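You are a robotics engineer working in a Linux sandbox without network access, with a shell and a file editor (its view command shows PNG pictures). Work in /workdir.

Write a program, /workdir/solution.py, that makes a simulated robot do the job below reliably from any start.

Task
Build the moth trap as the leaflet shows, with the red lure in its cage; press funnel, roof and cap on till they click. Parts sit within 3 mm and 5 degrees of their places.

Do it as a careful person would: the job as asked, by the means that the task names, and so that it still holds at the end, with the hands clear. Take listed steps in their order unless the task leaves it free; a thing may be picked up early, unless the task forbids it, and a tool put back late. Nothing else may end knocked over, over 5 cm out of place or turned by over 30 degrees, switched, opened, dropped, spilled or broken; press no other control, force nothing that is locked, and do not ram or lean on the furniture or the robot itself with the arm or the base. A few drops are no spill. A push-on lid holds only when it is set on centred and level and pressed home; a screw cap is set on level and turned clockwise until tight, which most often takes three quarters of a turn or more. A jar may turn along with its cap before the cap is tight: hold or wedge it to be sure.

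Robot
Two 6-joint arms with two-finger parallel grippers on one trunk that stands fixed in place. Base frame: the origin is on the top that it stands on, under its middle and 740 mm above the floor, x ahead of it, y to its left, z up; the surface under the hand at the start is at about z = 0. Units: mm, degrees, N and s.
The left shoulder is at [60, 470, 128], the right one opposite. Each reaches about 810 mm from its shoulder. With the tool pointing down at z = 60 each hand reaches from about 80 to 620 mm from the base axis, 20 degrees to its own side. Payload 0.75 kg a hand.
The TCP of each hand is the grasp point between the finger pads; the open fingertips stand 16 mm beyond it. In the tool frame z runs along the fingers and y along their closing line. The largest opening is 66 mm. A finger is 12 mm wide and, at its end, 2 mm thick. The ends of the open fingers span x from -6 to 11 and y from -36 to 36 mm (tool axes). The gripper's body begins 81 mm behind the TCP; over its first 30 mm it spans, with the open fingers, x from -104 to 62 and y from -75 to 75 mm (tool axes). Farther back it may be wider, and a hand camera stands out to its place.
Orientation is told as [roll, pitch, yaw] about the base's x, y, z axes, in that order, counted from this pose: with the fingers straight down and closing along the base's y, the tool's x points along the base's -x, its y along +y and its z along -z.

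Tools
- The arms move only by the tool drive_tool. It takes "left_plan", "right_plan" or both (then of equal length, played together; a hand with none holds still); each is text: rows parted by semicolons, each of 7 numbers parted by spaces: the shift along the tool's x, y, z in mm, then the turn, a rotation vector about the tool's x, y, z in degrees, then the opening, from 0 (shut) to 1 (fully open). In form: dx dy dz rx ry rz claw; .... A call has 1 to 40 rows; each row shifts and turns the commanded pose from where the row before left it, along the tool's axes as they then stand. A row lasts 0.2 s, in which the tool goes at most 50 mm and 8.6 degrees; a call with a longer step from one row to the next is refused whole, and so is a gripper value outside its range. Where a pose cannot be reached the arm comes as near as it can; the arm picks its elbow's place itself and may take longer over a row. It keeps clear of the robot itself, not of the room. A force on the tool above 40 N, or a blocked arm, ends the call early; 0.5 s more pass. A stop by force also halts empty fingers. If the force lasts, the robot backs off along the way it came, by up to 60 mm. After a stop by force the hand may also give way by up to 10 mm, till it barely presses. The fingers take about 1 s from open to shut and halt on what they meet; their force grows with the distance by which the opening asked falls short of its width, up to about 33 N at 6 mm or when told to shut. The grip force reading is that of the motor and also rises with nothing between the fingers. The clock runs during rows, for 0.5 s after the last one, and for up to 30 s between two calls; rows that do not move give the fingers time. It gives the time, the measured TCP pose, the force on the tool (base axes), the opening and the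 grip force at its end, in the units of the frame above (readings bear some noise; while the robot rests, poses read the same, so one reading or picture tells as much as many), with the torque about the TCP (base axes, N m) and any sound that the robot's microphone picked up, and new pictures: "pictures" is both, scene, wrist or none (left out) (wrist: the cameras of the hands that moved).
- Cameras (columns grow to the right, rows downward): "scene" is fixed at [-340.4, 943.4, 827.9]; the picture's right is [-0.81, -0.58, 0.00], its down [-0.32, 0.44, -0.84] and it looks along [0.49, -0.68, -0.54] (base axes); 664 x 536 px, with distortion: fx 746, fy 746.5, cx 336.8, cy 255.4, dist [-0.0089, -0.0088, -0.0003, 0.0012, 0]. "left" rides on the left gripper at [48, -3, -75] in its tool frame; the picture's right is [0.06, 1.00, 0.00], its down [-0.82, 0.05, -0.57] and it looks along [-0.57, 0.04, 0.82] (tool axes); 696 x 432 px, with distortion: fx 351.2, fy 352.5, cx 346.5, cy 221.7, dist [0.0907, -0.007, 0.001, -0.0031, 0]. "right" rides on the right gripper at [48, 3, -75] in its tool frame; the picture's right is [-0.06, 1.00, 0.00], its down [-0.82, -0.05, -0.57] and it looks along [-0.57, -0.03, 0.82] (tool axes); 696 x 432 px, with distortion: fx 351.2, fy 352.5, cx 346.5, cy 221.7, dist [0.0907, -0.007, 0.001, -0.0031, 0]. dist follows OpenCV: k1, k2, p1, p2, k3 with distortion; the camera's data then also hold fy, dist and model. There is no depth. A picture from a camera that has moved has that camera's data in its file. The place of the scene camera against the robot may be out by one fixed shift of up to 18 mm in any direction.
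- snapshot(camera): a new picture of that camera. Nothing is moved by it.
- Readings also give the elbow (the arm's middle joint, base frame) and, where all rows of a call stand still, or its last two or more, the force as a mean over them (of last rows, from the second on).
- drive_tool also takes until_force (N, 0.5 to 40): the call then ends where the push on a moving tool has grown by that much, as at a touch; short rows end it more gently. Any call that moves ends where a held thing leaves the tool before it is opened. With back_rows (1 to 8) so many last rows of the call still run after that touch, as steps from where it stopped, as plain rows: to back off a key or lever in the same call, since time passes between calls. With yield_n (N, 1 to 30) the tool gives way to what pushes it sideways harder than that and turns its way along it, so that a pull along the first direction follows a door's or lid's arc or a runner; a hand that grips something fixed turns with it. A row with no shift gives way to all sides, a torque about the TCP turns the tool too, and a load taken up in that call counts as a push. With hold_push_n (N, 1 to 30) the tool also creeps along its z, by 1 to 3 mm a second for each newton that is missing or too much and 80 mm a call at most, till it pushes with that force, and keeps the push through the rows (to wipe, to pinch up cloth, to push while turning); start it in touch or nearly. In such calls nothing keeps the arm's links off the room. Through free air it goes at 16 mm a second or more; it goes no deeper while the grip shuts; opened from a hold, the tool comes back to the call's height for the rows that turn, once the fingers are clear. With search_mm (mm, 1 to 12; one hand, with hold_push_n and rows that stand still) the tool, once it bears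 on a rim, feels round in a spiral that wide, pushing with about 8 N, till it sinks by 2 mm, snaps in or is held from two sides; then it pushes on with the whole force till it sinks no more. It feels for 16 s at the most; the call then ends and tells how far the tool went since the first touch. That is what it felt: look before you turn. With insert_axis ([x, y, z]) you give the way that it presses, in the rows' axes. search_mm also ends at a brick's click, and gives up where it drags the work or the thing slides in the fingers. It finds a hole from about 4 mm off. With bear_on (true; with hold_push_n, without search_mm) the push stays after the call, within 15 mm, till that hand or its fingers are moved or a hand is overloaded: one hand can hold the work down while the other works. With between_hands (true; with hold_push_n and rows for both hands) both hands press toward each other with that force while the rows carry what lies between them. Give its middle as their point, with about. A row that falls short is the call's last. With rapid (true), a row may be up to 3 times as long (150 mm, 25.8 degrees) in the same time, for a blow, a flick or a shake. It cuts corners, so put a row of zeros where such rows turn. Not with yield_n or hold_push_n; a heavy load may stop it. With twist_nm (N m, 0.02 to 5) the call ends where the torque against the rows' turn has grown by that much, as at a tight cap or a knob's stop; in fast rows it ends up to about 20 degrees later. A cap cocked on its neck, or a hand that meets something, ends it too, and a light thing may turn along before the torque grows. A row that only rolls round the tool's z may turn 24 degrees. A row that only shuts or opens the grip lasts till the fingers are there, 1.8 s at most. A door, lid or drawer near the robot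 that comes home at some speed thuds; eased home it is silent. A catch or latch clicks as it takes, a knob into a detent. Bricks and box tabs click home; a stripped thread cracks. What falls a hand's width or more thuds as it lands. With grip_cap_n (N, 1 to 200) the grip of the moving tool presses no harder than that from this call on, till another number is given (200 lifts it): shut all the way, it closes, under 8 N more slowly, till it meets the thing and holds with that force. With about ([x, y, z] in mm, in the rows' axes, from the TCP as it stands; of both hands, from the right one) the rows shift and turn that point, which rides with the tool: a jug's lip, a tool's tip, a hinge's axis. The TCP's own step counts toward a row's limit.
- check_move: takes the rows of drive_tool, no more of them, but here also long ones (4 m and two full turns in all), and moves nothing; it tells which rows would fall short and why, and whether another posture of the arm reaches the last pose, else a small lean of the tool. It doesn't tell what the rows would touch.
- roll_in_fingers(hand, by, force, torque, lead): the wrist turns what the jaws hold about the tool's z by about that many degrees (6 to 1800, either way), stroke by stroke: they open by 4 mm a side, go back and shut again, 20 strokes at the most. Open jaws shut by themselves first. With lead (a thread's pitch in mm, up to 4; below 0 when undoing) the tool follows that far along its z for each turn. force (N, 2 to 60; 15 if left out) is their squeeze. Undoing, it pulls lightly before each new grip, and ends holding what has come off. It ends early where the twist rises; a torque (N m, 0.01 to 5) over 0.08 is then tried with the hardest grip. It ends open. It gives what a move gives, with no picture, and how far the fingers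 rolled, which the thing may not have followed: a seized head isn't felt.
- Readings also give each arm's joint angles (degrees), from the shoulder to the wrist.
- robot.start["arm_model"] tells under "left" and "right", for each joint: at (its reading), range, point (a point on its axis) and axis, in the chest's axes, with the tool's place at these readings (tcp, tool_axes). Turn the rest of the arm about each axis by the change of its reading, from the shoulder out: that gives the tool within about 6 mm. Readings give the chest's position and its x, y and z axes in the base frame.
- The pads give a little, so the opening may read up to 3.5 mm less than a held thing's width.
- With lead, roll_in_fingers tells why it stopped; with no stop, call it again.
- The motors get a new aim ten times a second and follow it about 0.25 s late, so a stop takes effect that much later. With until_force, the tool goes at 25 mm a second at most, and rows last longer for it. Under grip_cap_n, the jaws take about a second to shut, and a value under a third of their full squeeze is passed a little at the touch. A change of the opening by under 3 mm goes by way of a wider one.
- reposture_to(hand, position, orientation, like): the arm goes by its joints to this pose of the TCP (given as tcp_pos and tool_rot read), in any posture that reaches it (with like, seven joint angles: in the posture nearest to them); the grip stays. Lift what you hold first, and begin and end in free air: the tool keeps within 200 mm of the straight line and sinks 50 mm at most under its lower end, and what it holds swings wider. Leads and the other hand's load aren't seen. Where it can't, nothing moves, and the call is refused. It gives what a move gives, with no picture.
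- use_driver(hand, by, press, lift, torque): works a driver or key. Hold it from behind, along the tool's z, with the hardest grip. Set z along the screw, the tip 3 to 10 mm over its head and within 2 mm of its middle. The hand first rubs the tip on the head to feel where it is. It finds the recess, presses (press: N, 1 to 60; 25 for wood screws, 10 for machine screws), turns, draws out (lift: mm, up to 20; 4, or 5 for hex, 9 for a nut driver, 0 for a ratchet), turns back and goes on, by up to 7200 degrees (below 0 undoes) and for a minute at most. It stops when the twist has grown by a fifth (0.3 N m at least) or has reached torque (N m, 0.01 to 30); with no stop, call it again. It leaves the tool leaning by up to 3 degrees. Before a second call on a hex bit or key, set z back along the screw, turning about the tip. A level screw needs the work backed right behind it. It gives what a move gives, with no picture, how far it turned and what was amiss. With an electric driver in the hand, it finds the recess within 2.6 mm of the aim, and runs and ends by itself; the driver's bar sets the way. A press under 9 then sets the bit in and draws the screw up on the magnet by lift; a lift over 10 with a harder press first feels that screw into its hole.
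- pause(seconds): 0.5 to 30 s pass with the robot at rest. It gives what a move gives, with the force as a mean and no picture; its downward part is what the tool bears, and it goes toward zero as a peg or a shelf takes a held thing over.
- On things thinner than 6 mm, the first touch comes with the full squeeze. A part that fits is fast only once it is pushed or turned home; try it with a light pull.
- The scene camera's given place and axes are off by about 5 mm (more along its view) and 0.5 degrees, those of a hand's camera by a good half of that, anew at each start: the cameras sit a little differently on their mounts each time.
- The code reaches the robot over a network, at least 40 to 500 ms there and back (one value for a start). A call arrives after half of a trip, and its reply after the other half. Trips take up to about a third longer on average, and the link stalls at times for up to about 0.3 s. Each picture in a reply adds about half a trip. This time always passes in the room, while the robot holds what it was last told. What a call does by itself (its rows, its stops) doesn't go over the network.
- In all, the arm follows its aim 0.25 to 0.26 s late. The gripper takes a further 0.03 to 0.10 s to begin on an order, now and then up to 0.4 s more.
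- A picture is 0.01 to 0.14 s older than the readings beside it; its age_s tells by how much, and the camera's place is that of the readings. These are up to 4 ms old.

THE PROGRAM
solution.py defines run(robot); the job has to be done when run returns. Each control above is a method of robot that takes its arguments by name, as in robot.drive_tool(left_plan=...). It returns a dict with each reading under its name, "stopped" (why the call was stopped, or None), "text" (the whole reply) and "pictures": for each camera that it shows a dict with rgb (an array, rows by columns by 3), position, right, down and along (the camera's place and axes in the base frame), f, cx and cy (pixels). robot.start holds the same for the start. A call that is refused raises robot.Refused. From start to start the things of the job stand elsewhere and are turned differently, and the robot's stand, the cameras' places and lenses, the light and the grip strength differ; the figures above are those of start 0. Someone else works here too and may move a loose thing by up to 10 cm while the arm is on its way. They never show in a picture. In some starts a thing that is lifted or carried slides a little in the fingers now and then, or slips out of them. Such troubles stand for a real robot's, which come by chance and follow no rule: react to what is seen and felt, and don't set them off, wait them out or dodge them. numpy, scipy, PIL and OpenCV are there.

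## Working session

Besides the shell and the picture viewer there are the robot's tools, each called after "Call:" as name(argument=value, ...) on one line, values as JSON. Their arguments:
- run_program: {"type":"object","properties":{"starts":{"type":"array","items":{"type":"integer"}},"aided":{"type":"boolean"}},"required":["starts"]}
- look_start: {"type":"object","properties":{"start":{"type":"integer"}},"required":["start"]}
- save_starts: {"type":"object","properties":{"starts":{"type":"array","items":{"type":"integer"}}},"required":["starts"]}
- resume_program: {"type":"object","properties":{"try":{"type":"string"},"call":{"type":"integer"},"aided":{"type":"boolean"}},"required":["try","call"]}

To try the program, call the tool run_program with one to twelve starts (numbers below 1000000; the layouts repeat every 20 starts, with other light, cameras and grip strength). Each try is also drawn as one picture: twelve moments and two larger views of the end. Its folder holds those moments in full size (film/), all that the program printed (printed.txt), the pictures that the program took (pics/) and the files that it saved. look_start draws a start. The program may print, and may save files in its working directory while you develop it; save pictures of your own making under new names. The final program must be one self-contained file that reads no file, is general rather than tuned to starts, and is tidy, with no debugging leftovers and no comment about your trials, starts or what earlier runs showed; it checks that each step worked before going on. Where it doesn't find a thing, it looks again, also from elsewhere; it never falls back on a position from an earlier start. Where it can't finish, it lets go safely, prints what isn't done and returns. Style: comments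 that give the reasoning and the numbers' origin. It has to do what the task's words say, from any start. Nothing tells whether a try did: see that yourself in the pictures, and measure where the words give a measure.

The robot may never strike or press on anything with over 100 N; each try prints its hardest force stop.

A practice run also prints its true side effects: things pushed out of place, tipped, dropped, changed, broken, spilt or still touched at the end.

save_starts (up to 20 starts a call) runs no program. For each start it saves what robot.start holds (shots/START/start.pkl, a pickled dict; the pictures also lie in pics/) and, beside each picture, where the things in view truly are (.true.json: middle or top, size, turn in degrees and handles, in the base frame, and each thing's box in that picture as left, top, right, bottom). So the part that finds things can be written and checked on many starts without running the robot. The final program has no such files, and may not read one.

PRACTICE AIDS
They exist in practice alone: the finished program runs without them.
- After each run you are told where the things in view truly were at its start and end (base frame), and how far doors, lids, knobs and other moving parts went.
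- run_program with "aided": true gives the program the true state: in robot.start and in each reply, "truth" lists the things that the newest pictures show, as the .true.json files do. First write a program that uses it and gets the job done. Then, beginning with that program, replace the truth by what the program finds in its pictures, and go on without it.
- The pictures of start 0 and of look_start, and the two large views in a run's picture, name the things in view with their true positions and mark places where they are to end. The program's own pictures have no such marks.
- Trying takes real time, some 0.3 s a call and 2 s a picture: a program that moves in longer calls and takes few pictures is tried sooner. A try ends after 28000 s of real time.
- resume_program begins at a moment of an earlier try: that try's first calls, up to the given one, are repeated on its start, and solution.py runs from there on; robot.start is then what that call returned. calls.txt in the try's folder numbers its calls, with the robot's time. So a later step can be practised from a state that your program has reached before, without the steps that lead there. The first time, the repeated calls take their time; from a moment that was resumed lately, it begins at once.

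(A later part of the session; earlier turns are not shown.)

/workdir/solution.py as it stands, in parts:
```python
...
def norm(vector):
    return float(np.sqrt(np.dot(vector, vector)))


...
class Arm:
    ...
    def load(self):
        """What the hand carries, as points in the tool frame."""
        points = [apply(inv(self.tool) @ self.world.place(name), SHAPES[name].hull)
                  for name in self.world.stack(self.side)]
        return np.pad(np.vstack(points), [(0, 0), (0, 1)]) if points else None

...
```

Call:
run_program(starts=[1038,1039,1040,1041,1042,1043,1044,1045,1046,1047,1048,1049])

```text
start 1038: the program ran to its end; ended at 351 s after 208 calls; force stops 0; side effects: none; picture: runs/077_start1038/film.png
truly, at the start (base frame, mm): trap pot middle [286.0, 30.0, 53.0], turned 7.0 degrees; lure cage middle [96.0, 273.0, 27.0], turned -82.0 degrees; moth lure middle [126.0, 348.0, 11.0], turned 72.0 degrees; trap funnel middle [308.0, 298.0, 44.0], turned -150.0 degrees; trap roof middle [260.0, -232.0, 20.0], turned -40.0 degrees; trap cap middle [227.0, 158.0, 13.0], turned 31.0 degrees; trap leaflet middle [553.0, 322.0, 133.0], turned -91.0 degrees
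truly, at the end (base frame, mm): trap pot middle [286.0, 28.0, 53.0], turned 7.0 degrees; trap funnel middle [286.0, 28.0, 141.0], turned -168.0 degrees; trap roof middle [286.0, 28.0, 195.0], turned 12.0 degrees; trap cap middle [286.0, 28.0, 220.0], turned 43.0 degrees; trap leaflet middle [553.0, 322.0, 133.0], turned -91.0 degrees
The trap is built.

start 1039: the program ran to its end; ended at 420 s after 251 calls; force stops 0; side effects: none; picture: runs/077_start1039/film.png
truly, at the start (base frame, mm): trap pot middle [327.0, 105.0, 53.0], turned -1.0 degrees; lure cage middle [267.0, -13.0, 27.0], turned -159.0 degrees; moth lure middle [283.0, -61.0, 11.0], turned 58.0 degrees; trap funnel middle [342.0, 357.0, 44.0], turned 48.0 degrees; trap roof middle [500.0, -311.0, 20.0], turned -85.0 degrees; trap cap middle [183.0, -119.0, 13.0], turned -76.0 degrees; trap leaflet middle [600.0, 301.0, 133.0], turned -94.0 degrees
truly, at the end (base frame, mm): trap pot middle [325.0, 105.0, 53.0], turned -4.0 degrees; trap funnel middle [325.0, 105.0, 141.0], turned 29.0 degrees; trap roof middle [325.0, 105.0, 195.0], turned 29.0 degrees; trap cap middle [325.0, 105.0, 220.0], turned -34.0 degrees
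Trouble: the roof slipped out of the fingers.
The trap is built.

start 1040: the program ran to its end; ended at 375 s after 220 calls; force stops 0; side effects: none; picture: runs/077_start1040/film.png
truly, at the start (base frame, mm): trap pot middle [210.0, 71.0, 53.0], turned -122.0 degrees; lure cage middle [157.0, 288.0, 27.0], turned 98.0 degrees; moth lure middle [345.0, 164.0, 11.0], turned 8.0 degrees; trap funnel middle [290.0, 325.0, 44.0], turned 136.0 degrees; trap roof middle [273.0, -186.0, 20.0], turned 178.0 degrees; trap cap middle [348.0, 66.0, 13.0], turned -53.0 degrees; trap leaflet middle [559.0, 236.0, 133.0], turned -89.0 degrees
truly, at the end (base frame, mm): trap pot middle [152.0, -21.0, 53.0], turned -111.0 degrees; trap funnel middle [152.0, -21.0, 141.0], turned 84.0 degrees; trap roof middle [152.0, -21.0, 195.0], turned 174.0 degrees; trap cap middle [152.0, -21.0, 220.0], turned -88.0 degrees
The trap is built.

start 1041: the program ran to its end; ended at 452 s after 237 calls; force stops 0; side effects: none; picture: runs/077_start1041/film.png
truly, at the start (base frame, mm): trap pot middle [518.0, -6.0, 53.0], turned -81.0 degrees; lure cage middle [225.0, 157.0, 27.0], turned -89.0 degrees; moth lure middle [323.0, 185.0, 11.0], turned -119.0 degrees; trap funnel middle [272.0, 343.0, 44.0], turned -162.0 degrees; trap roof middle [306.0, -197.0, 20.0], turned 4.0 degrees; trap cap middle [389.0, 133.0, 13.0], turned -95.0 degrees; trap leaflet middle [617.0, 421.0, 133.0], turned -90.0 degrees
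truly, at the end (base frame, mm): trap pot middle [204.0, -1.0, 53.0], turned -34.0 degrees; trap funnel middle [204.0, -1.0, 141.0], turned 154.0 degrees; trap roof middle [204.0, -1.0, 195.0], turned 64.0 degrees; trap cap middle [204.0, -1.0, 220.0], turned -125.0 degrees
The trap is built.

start 1042: the program ran to its end; ended at 625 s after 274 calls; force stops 0; side effects: none; picture: runs/077_start1042/film.png
truly, at the start (base frame, mm): trap pot middle [421.0, 92.0, 53.0], turned 33.0 degrees; lure cage middle [413.0, -73.0, 27.0], turned -41.0 degrees; moth lure middle [296.0, 67.0, 11.0], turned 29.0 degrees; trap funnel middle [327.0, 373.0, 44.0], turned 115.0 degrees; trap roof middle [199.0, -170.0, 20.0], turned -24.0 degrees; trap cap middle [232.0, 114.0, 13.0], turned 112.0 degrees; trap leaflet middle [633.0, 366.0, 133.0], turned -92.0 degrees
truly, at the end (base frame, mm): trap pot middle [418.0, 96.0, 53.0], turned 33.0 degrees; trap funnel middle [418.0, 96.0, 141.0], turned 74.0 degrees; trap roof middle [418.0, 96.0, 195.0], turned 74.0 degrees; trap cap middle [418.0, 96.0, 220.0], turned 143.0 degrees
Trouble: the right arm was stopped (out of reach).
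Trouble: the roof slipped out of the fingers.
The trap is built.

start 1043: the program ran to its end; ended at 394 s after 229 calls; force stops 0; side effects: none; picture: runs/077_start1043/film.png
truly, at the start (base frame, mm): trap pot middle [103.0, 143.0, 53.0], turned -11.0 degrees; lure cage middle [377.0, 104.0, 27.0], turned 26.0 degrees; moth lure middle [351.0, -56.0, 11.0], turned -100.0 degrees; trap funnel middle [323.0, 359.0, 44.0], turned -77.0 degrees; trap roof middle [393.0, -280.0, 20.0], turned 132.0 degrees; trap cap middle [278.0, 2.0, 13.0], turned -3.0 degrees; trap leaflet middle [598.0, 362.0, 133.0], turned -92.0 degrees
truly, at the end (base frame, mm): trap pot middle [104.0, 142.0, 53.0], turned -11.0 degrees; trap funnel middle [104.0, 142.0, 141.0], turned -141.0 degrees; trap roof middle [104.0, 142.0, 195.0], turned -141.0 degrees; trap cap middle [104.0, 142.0, 220.0], turned -25.0 degrees
Trouble: the roof slipped out of the fingers.
The trap is built.

start 1044: the program ran to its end; ended at 461 s after 204 calls; force stops 0; side effects: none; picture: runs/077_start1044/film.png
truly, at the start (base frame, mm): trap pot middle [159.0, 134.0, 53.0], turned 8.0 degrees; lure cage middle [221.0, -49.0, 27.0], turned -54.0 degrees; moth lure middle [376.0, 37.0, 11.0], turned -32.0 degrees; trap funnel middle [237.0, 340.0, 44.0], turned 120.0 degrees; trap roof middle [309.0, -203.0, 20.0], turned 144.0 degrees; trap cap middle [309.0, 171.0, 13.0], turned -166.0 degrees; trap leaflet middle [551.0, 349.0, 133.0], turned -88.0 degrees
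truly, at the end (base frame, mm): trap pot middle [158.0, 136.0, 53.0], turned 9.0 degrees; trap funnel middle [158.0, 136.0, 141.0], turned 78.0 degrees; trap roof middle [158.0, 136.0, 195.0], turned 168.0 degrees; trap cap middle [158.0, 136.0, 220.0], turned 107.0 degrees; trap leaflet middle [551.0, 349.0, 133.0], turned -88.0 degrees
The trap is built.

start 1045: the program ran to its end; ended at 401 s after 235 calls; force stops 0; side effects: none; picture: runs/077_start1045/film.png
truly, at the start (base frame, mm): trap pot middle [194.0, 127.0, 53.0], turned 70.0 degrees; lure cage middle [432.0, -29.0, 27.0], turned -79.0 degrees; moth lure middle [314.0, 143.0, 11.0], turned 113.0 degrees; trap funnel middle [258.0, 355.0, 44.0], turned 166.0 degrees; trap roof middle [321.0, -245.0, 20.0], turned 94.0 degrees; trap cap middle [73.0, -84.0, 13.0], turned 130.0 degrees; trap leaflet middle [513.0, 324.0, 133.0], turned -96.0 degrees
truly, at the end (base frame, mm): trap pot middle [259.0, -5.0, 53.0], turned 51.0 degrees; trap funnel middle [259.0, -5.0, 141.0], turned 129.0 degrees; trap roof middle [259.0, -5.0, 195.0], turned 129.0 degrees; trap cap middle [259.0, -5.0, 220.0], turned 143.0 degrees; trap leaflet middle [513.0, 324.0, 133.0], turned -96.0 degrees
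The trap is built.

start 1046: the program ran to its end; ended at 416 s after 241 calls; force stops 0; side effects: none; picture: runs/077_start1046/film.png
truly, at the start (base frame, mm): trap pot middle [349.0, 143.0, 53.0], turned -110.0 degrees; lure cage middle [198.0, 143.0, 27.0], turned 45.0 degrees; moth lure middle [16.0, 117.0, 11.0], turned 51.0 degrees; trap funnel middle [271.0, 391.0, 44.0], turned 127.0 degrees; trap roof middle [259.0, -247.0, 20.0], turned -27.0 degrees; trap cap middle [205.0, -32.0, 13.0], turned -6.0 degrees; trap leaflet middle [567.0, 374.0, 133.0], turned -90.0 degrees
truly, at the end (base frame, mm): trap pot middle [348.0, 145.0, 53.0], turned -110.0 degrees; trap funnel middle [348.0, 145.0, 141.0], turned 92.0 degrees; trap roof middle [348.0, 145.0, 195.0], turned 2.0 degrees; trap cap middle [348.0, 145.0, 220.0], turned 27.0 degrees; trap leaflet middle [567.0, 374.0, 133.0], turned -90.0 degrees
Trouble: the roof slipped out of the fingers.
The trap is built.

start 1047: the program ran to its end; ended at 377 s after 215 calls; force stops 0; side effects: none; picture: runs/077_start1047/film.png
truly, at the start (base frame, mm): trap pot middle [345.0, 126.0, 53.0], turned 100.0 degrees; lure cage middle [281.0, -82.0, 27.0], turned -41.0 degrees; moth lure middle [173.0, 120.0, 11.0], turned -80.0 degrees; trap funnel middle [376.0, 349.0, 44.0], turned -114.0 degrees; trap roof middle [428.0, -105.0, 20.0], turned -129.0 degrees; trap leaflet middle [624.0, 420.0, 133.0], turned -88.0 degrees
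truly, at the end (base frame, mm): trap pot middle [346.0, 124.0, 53.0], turned 100.0 degrees; trap funnel middle [346.0, 124.0, 141.0], turned -149.0 degrees; trap roof middle [346.0, 124.0, 195.0], turned -149.0 degrees; trap cap middle [346.0, 124.0, 220.0], turned 132.0 degrees
The trap is built.

start 1048: the program ran to its end; ended at 438 s after 224 calls; force stops 0; side effects: none; picture: runs/077_start1048/film.png
truly, at the start (base frame, mm): trap pot middle [157.0, 47.0, 53.0], turned 106.0 degrees; lure cage middle [111.0, -193.0, 27.0], turned 136.0 degrees; moth lure middle [386.0, 92.0, 11.0], turned -18.0 degrees; trap funnel middle [219.0, 245.0, 44.0], turned -69.0 degrees; trap roof middle [303.0, -225.0, 20.0], turned -103.0 degrees; trap cap middle [286.0, 21.0, 13.0], turned 99.0 degrees; trap leaflet middle [546.0, 188.0, 133.0], turned -86.0 degrees
truly, at the end (base frame, mm): trap pot middle [158.0, 49.0, 53.0], turned 107.0 degrees; trap funnel middle [158.0, 49.0, 141.0], turned -105.0 degrees; trap roof middle [158.0, 49.0, 195.0], turned -105.0 degrees; trap cap middle [158.0, 49.0, 220.0], turned 24.0 degrees
The trap is built.

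start 1049: the program ran to its end; ended at 446 s after 231 calls; force stops 0; side effects: none; picture: runs/077_start1049/film.png
truly, at the start (base frame, mm): trap pot middle [405.0, 82.0, 53.0], turned -109.0 degrees; lure cage middle [175.0, -187.0, 27.0], turned 36.0 degrees; moth lure middle [272.0, 33.0, 11.0], turned -96.0 degrees; trap funnel middle [296.0, 339.0, 44.0], turned 2.0 degrees; trap roof middle [466.0, -220.0, 20.0], turned -77.0 degrees; trap cap middle [379.0, -47.0, 13.0], turned 101.0 degrees; trap leaflet middle [609.0, 317.0, 133.0], turned -88.0 degrees
truly, at the end (base frame, mm): trap pot middle [157.0, 20.0, 53.0], turned -127.0 degrees; trap funnel middle [157.0, 20.0, 141.0], turned -44.0 degrees; trap roof middle [157.0, 20.0, 195.0], turned -44.0 degrees; trap cap middle [157.0, 20.0, 220.0], turned 89.0 degrees
The trap is built.
```

```bash
cd /workdir; cat > dev/t54.py <<'EOF'
import glob,json,cv2,numpy as np
P={1026:(351,143),1027:(345,128),1028:(156,49),1029:(158,21),1030:(338,-82),1031:(205,49),1032:(156,-16),1033:(318,-3),1034:(214,-12),1035:(190,54),1036:(178,-59),1037:(149,59),
1038:(286,28),1039:(325,105),1040:(152,-21),1041:(204,-1),1042:(418,96),1043:(104,142),1044:(158,136),1045:(259,-5),1046:(348,145),1047:(346,124),1048:(158,49),1049:(157,20)}
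A=[];B=[]
for s,(x,y) in P.items():
    r=glob.glob(f'runs/07[67]_start{s}')[0];m=np.array([x,y,228.]);best=None
    for f in sorted(glob.glob(r+'/pics/*.json')):
        d=json.load(open(f));v=m-np.array(d['position']);n=np.linalg.norm(v)
        if 'scene' in f or not 112<n<200: continue
        k=-v[2]/n
        if best is None or k>best[0]: best=k,f,d,v
    k,f,d,v=best;z=v@d['along'];u=int(d['cx']+d['f']*(v@d['right'])/z);w=int(d['cy']+d['f']*(v@d['down'])/z)
    im=cv2.copyMakeBorder(cv2.imread(f[:-4]+'png'),100,100,100,100,0)[w:w+200,u:u+200][::-1,::-1].copy()
    cv2.putText(im,str(s),(3,18),0,.6,(255,255,255),2);A.append(im)
    e=cv2.imread(sorted(glob.glob(r+'/film/11_*'))[0])[:,72:568];e=cv2.resize(e,(260,210),interpolation=cv2.INTER_AREA)
    cv2.putText(e,str(s),(3,204),0,.6,(255,255,255),2);B.append(e)
for L,n in((A,'a'),(B,'b')): cv2.imwrite(f'dev/v/{n}.png',np.vstack([np.hstack(L[i:i+6]) for i in range(0,24,6)]))
EOF
python dev/t54.py; grep -c slipped runs/07[67]_*/printed.txt | grep -v ':0'; cat runs/07[67]_*/printed.txt | sort | uniq -c; md5sum solution.py runs/077_start1049/solution.py runs/076_start1026/solution.py
```

```text
runs/076_start1026/printed.txt:3
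runs/076_start1033/printed.txt:2
runs/076_start1036/printed.txt:1
runs/076_start1037/printed.txt:1
runs/077_start1039/printed.txt:1
runs/077_start1042/printed.txt:1
runs/077_start1043/printed.txt:1
runs/077_start1046/printed.txt:1
      1 Not done: cap not fitted.
     23 The trap is built.
      3 Trouble: the cap slipped out of the fingers.
      1 Trouble: the funnel slipped out of the fingers.
      7 Trouble: the left arm was stopped (out of reach).
      1 Trouble: the pot slipped out of the fingers.
      1 Trouble: the right arm was stopped (out of reach).
      6 Trouble: the roof slipped out of the fingers.
af24588176bacf40e0159a8b0816e6ed  solution.py
af24588176bacf40e0159a8b0816e6ed  runs/077_start1049/solution.py
af24588176bacf40e0159a8b0816e6ed  runs/076_start1026/solution.py
```

View /workdir/dev/v/a.png

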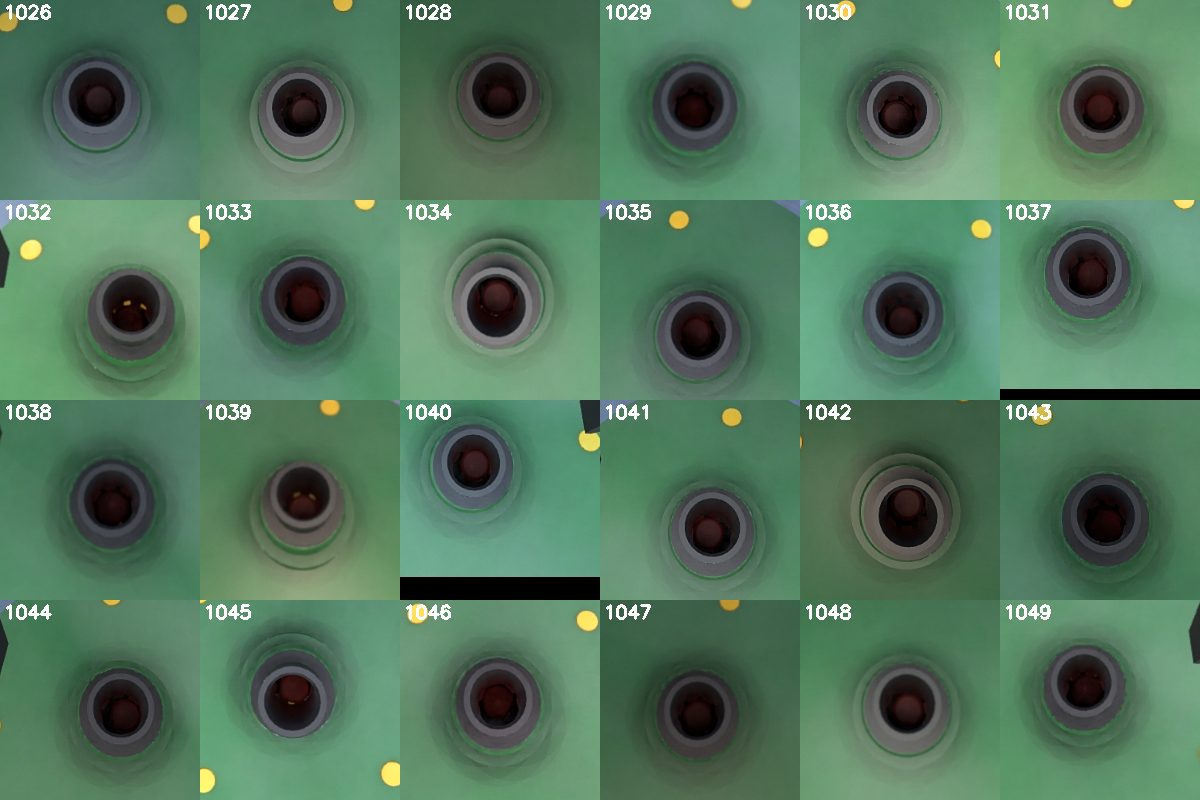

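View /workdir/dev/v/b.png

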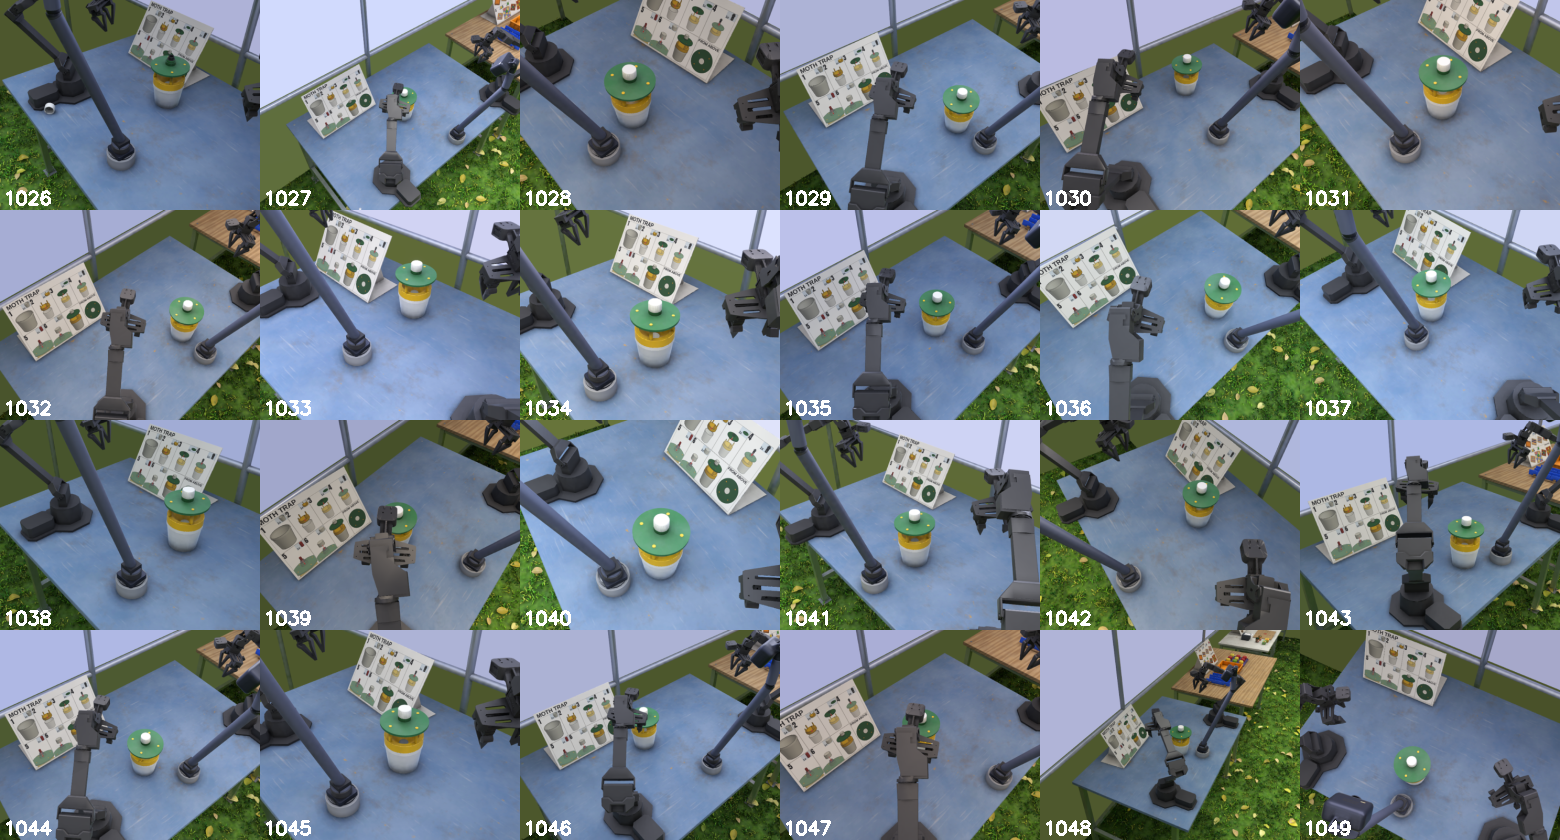

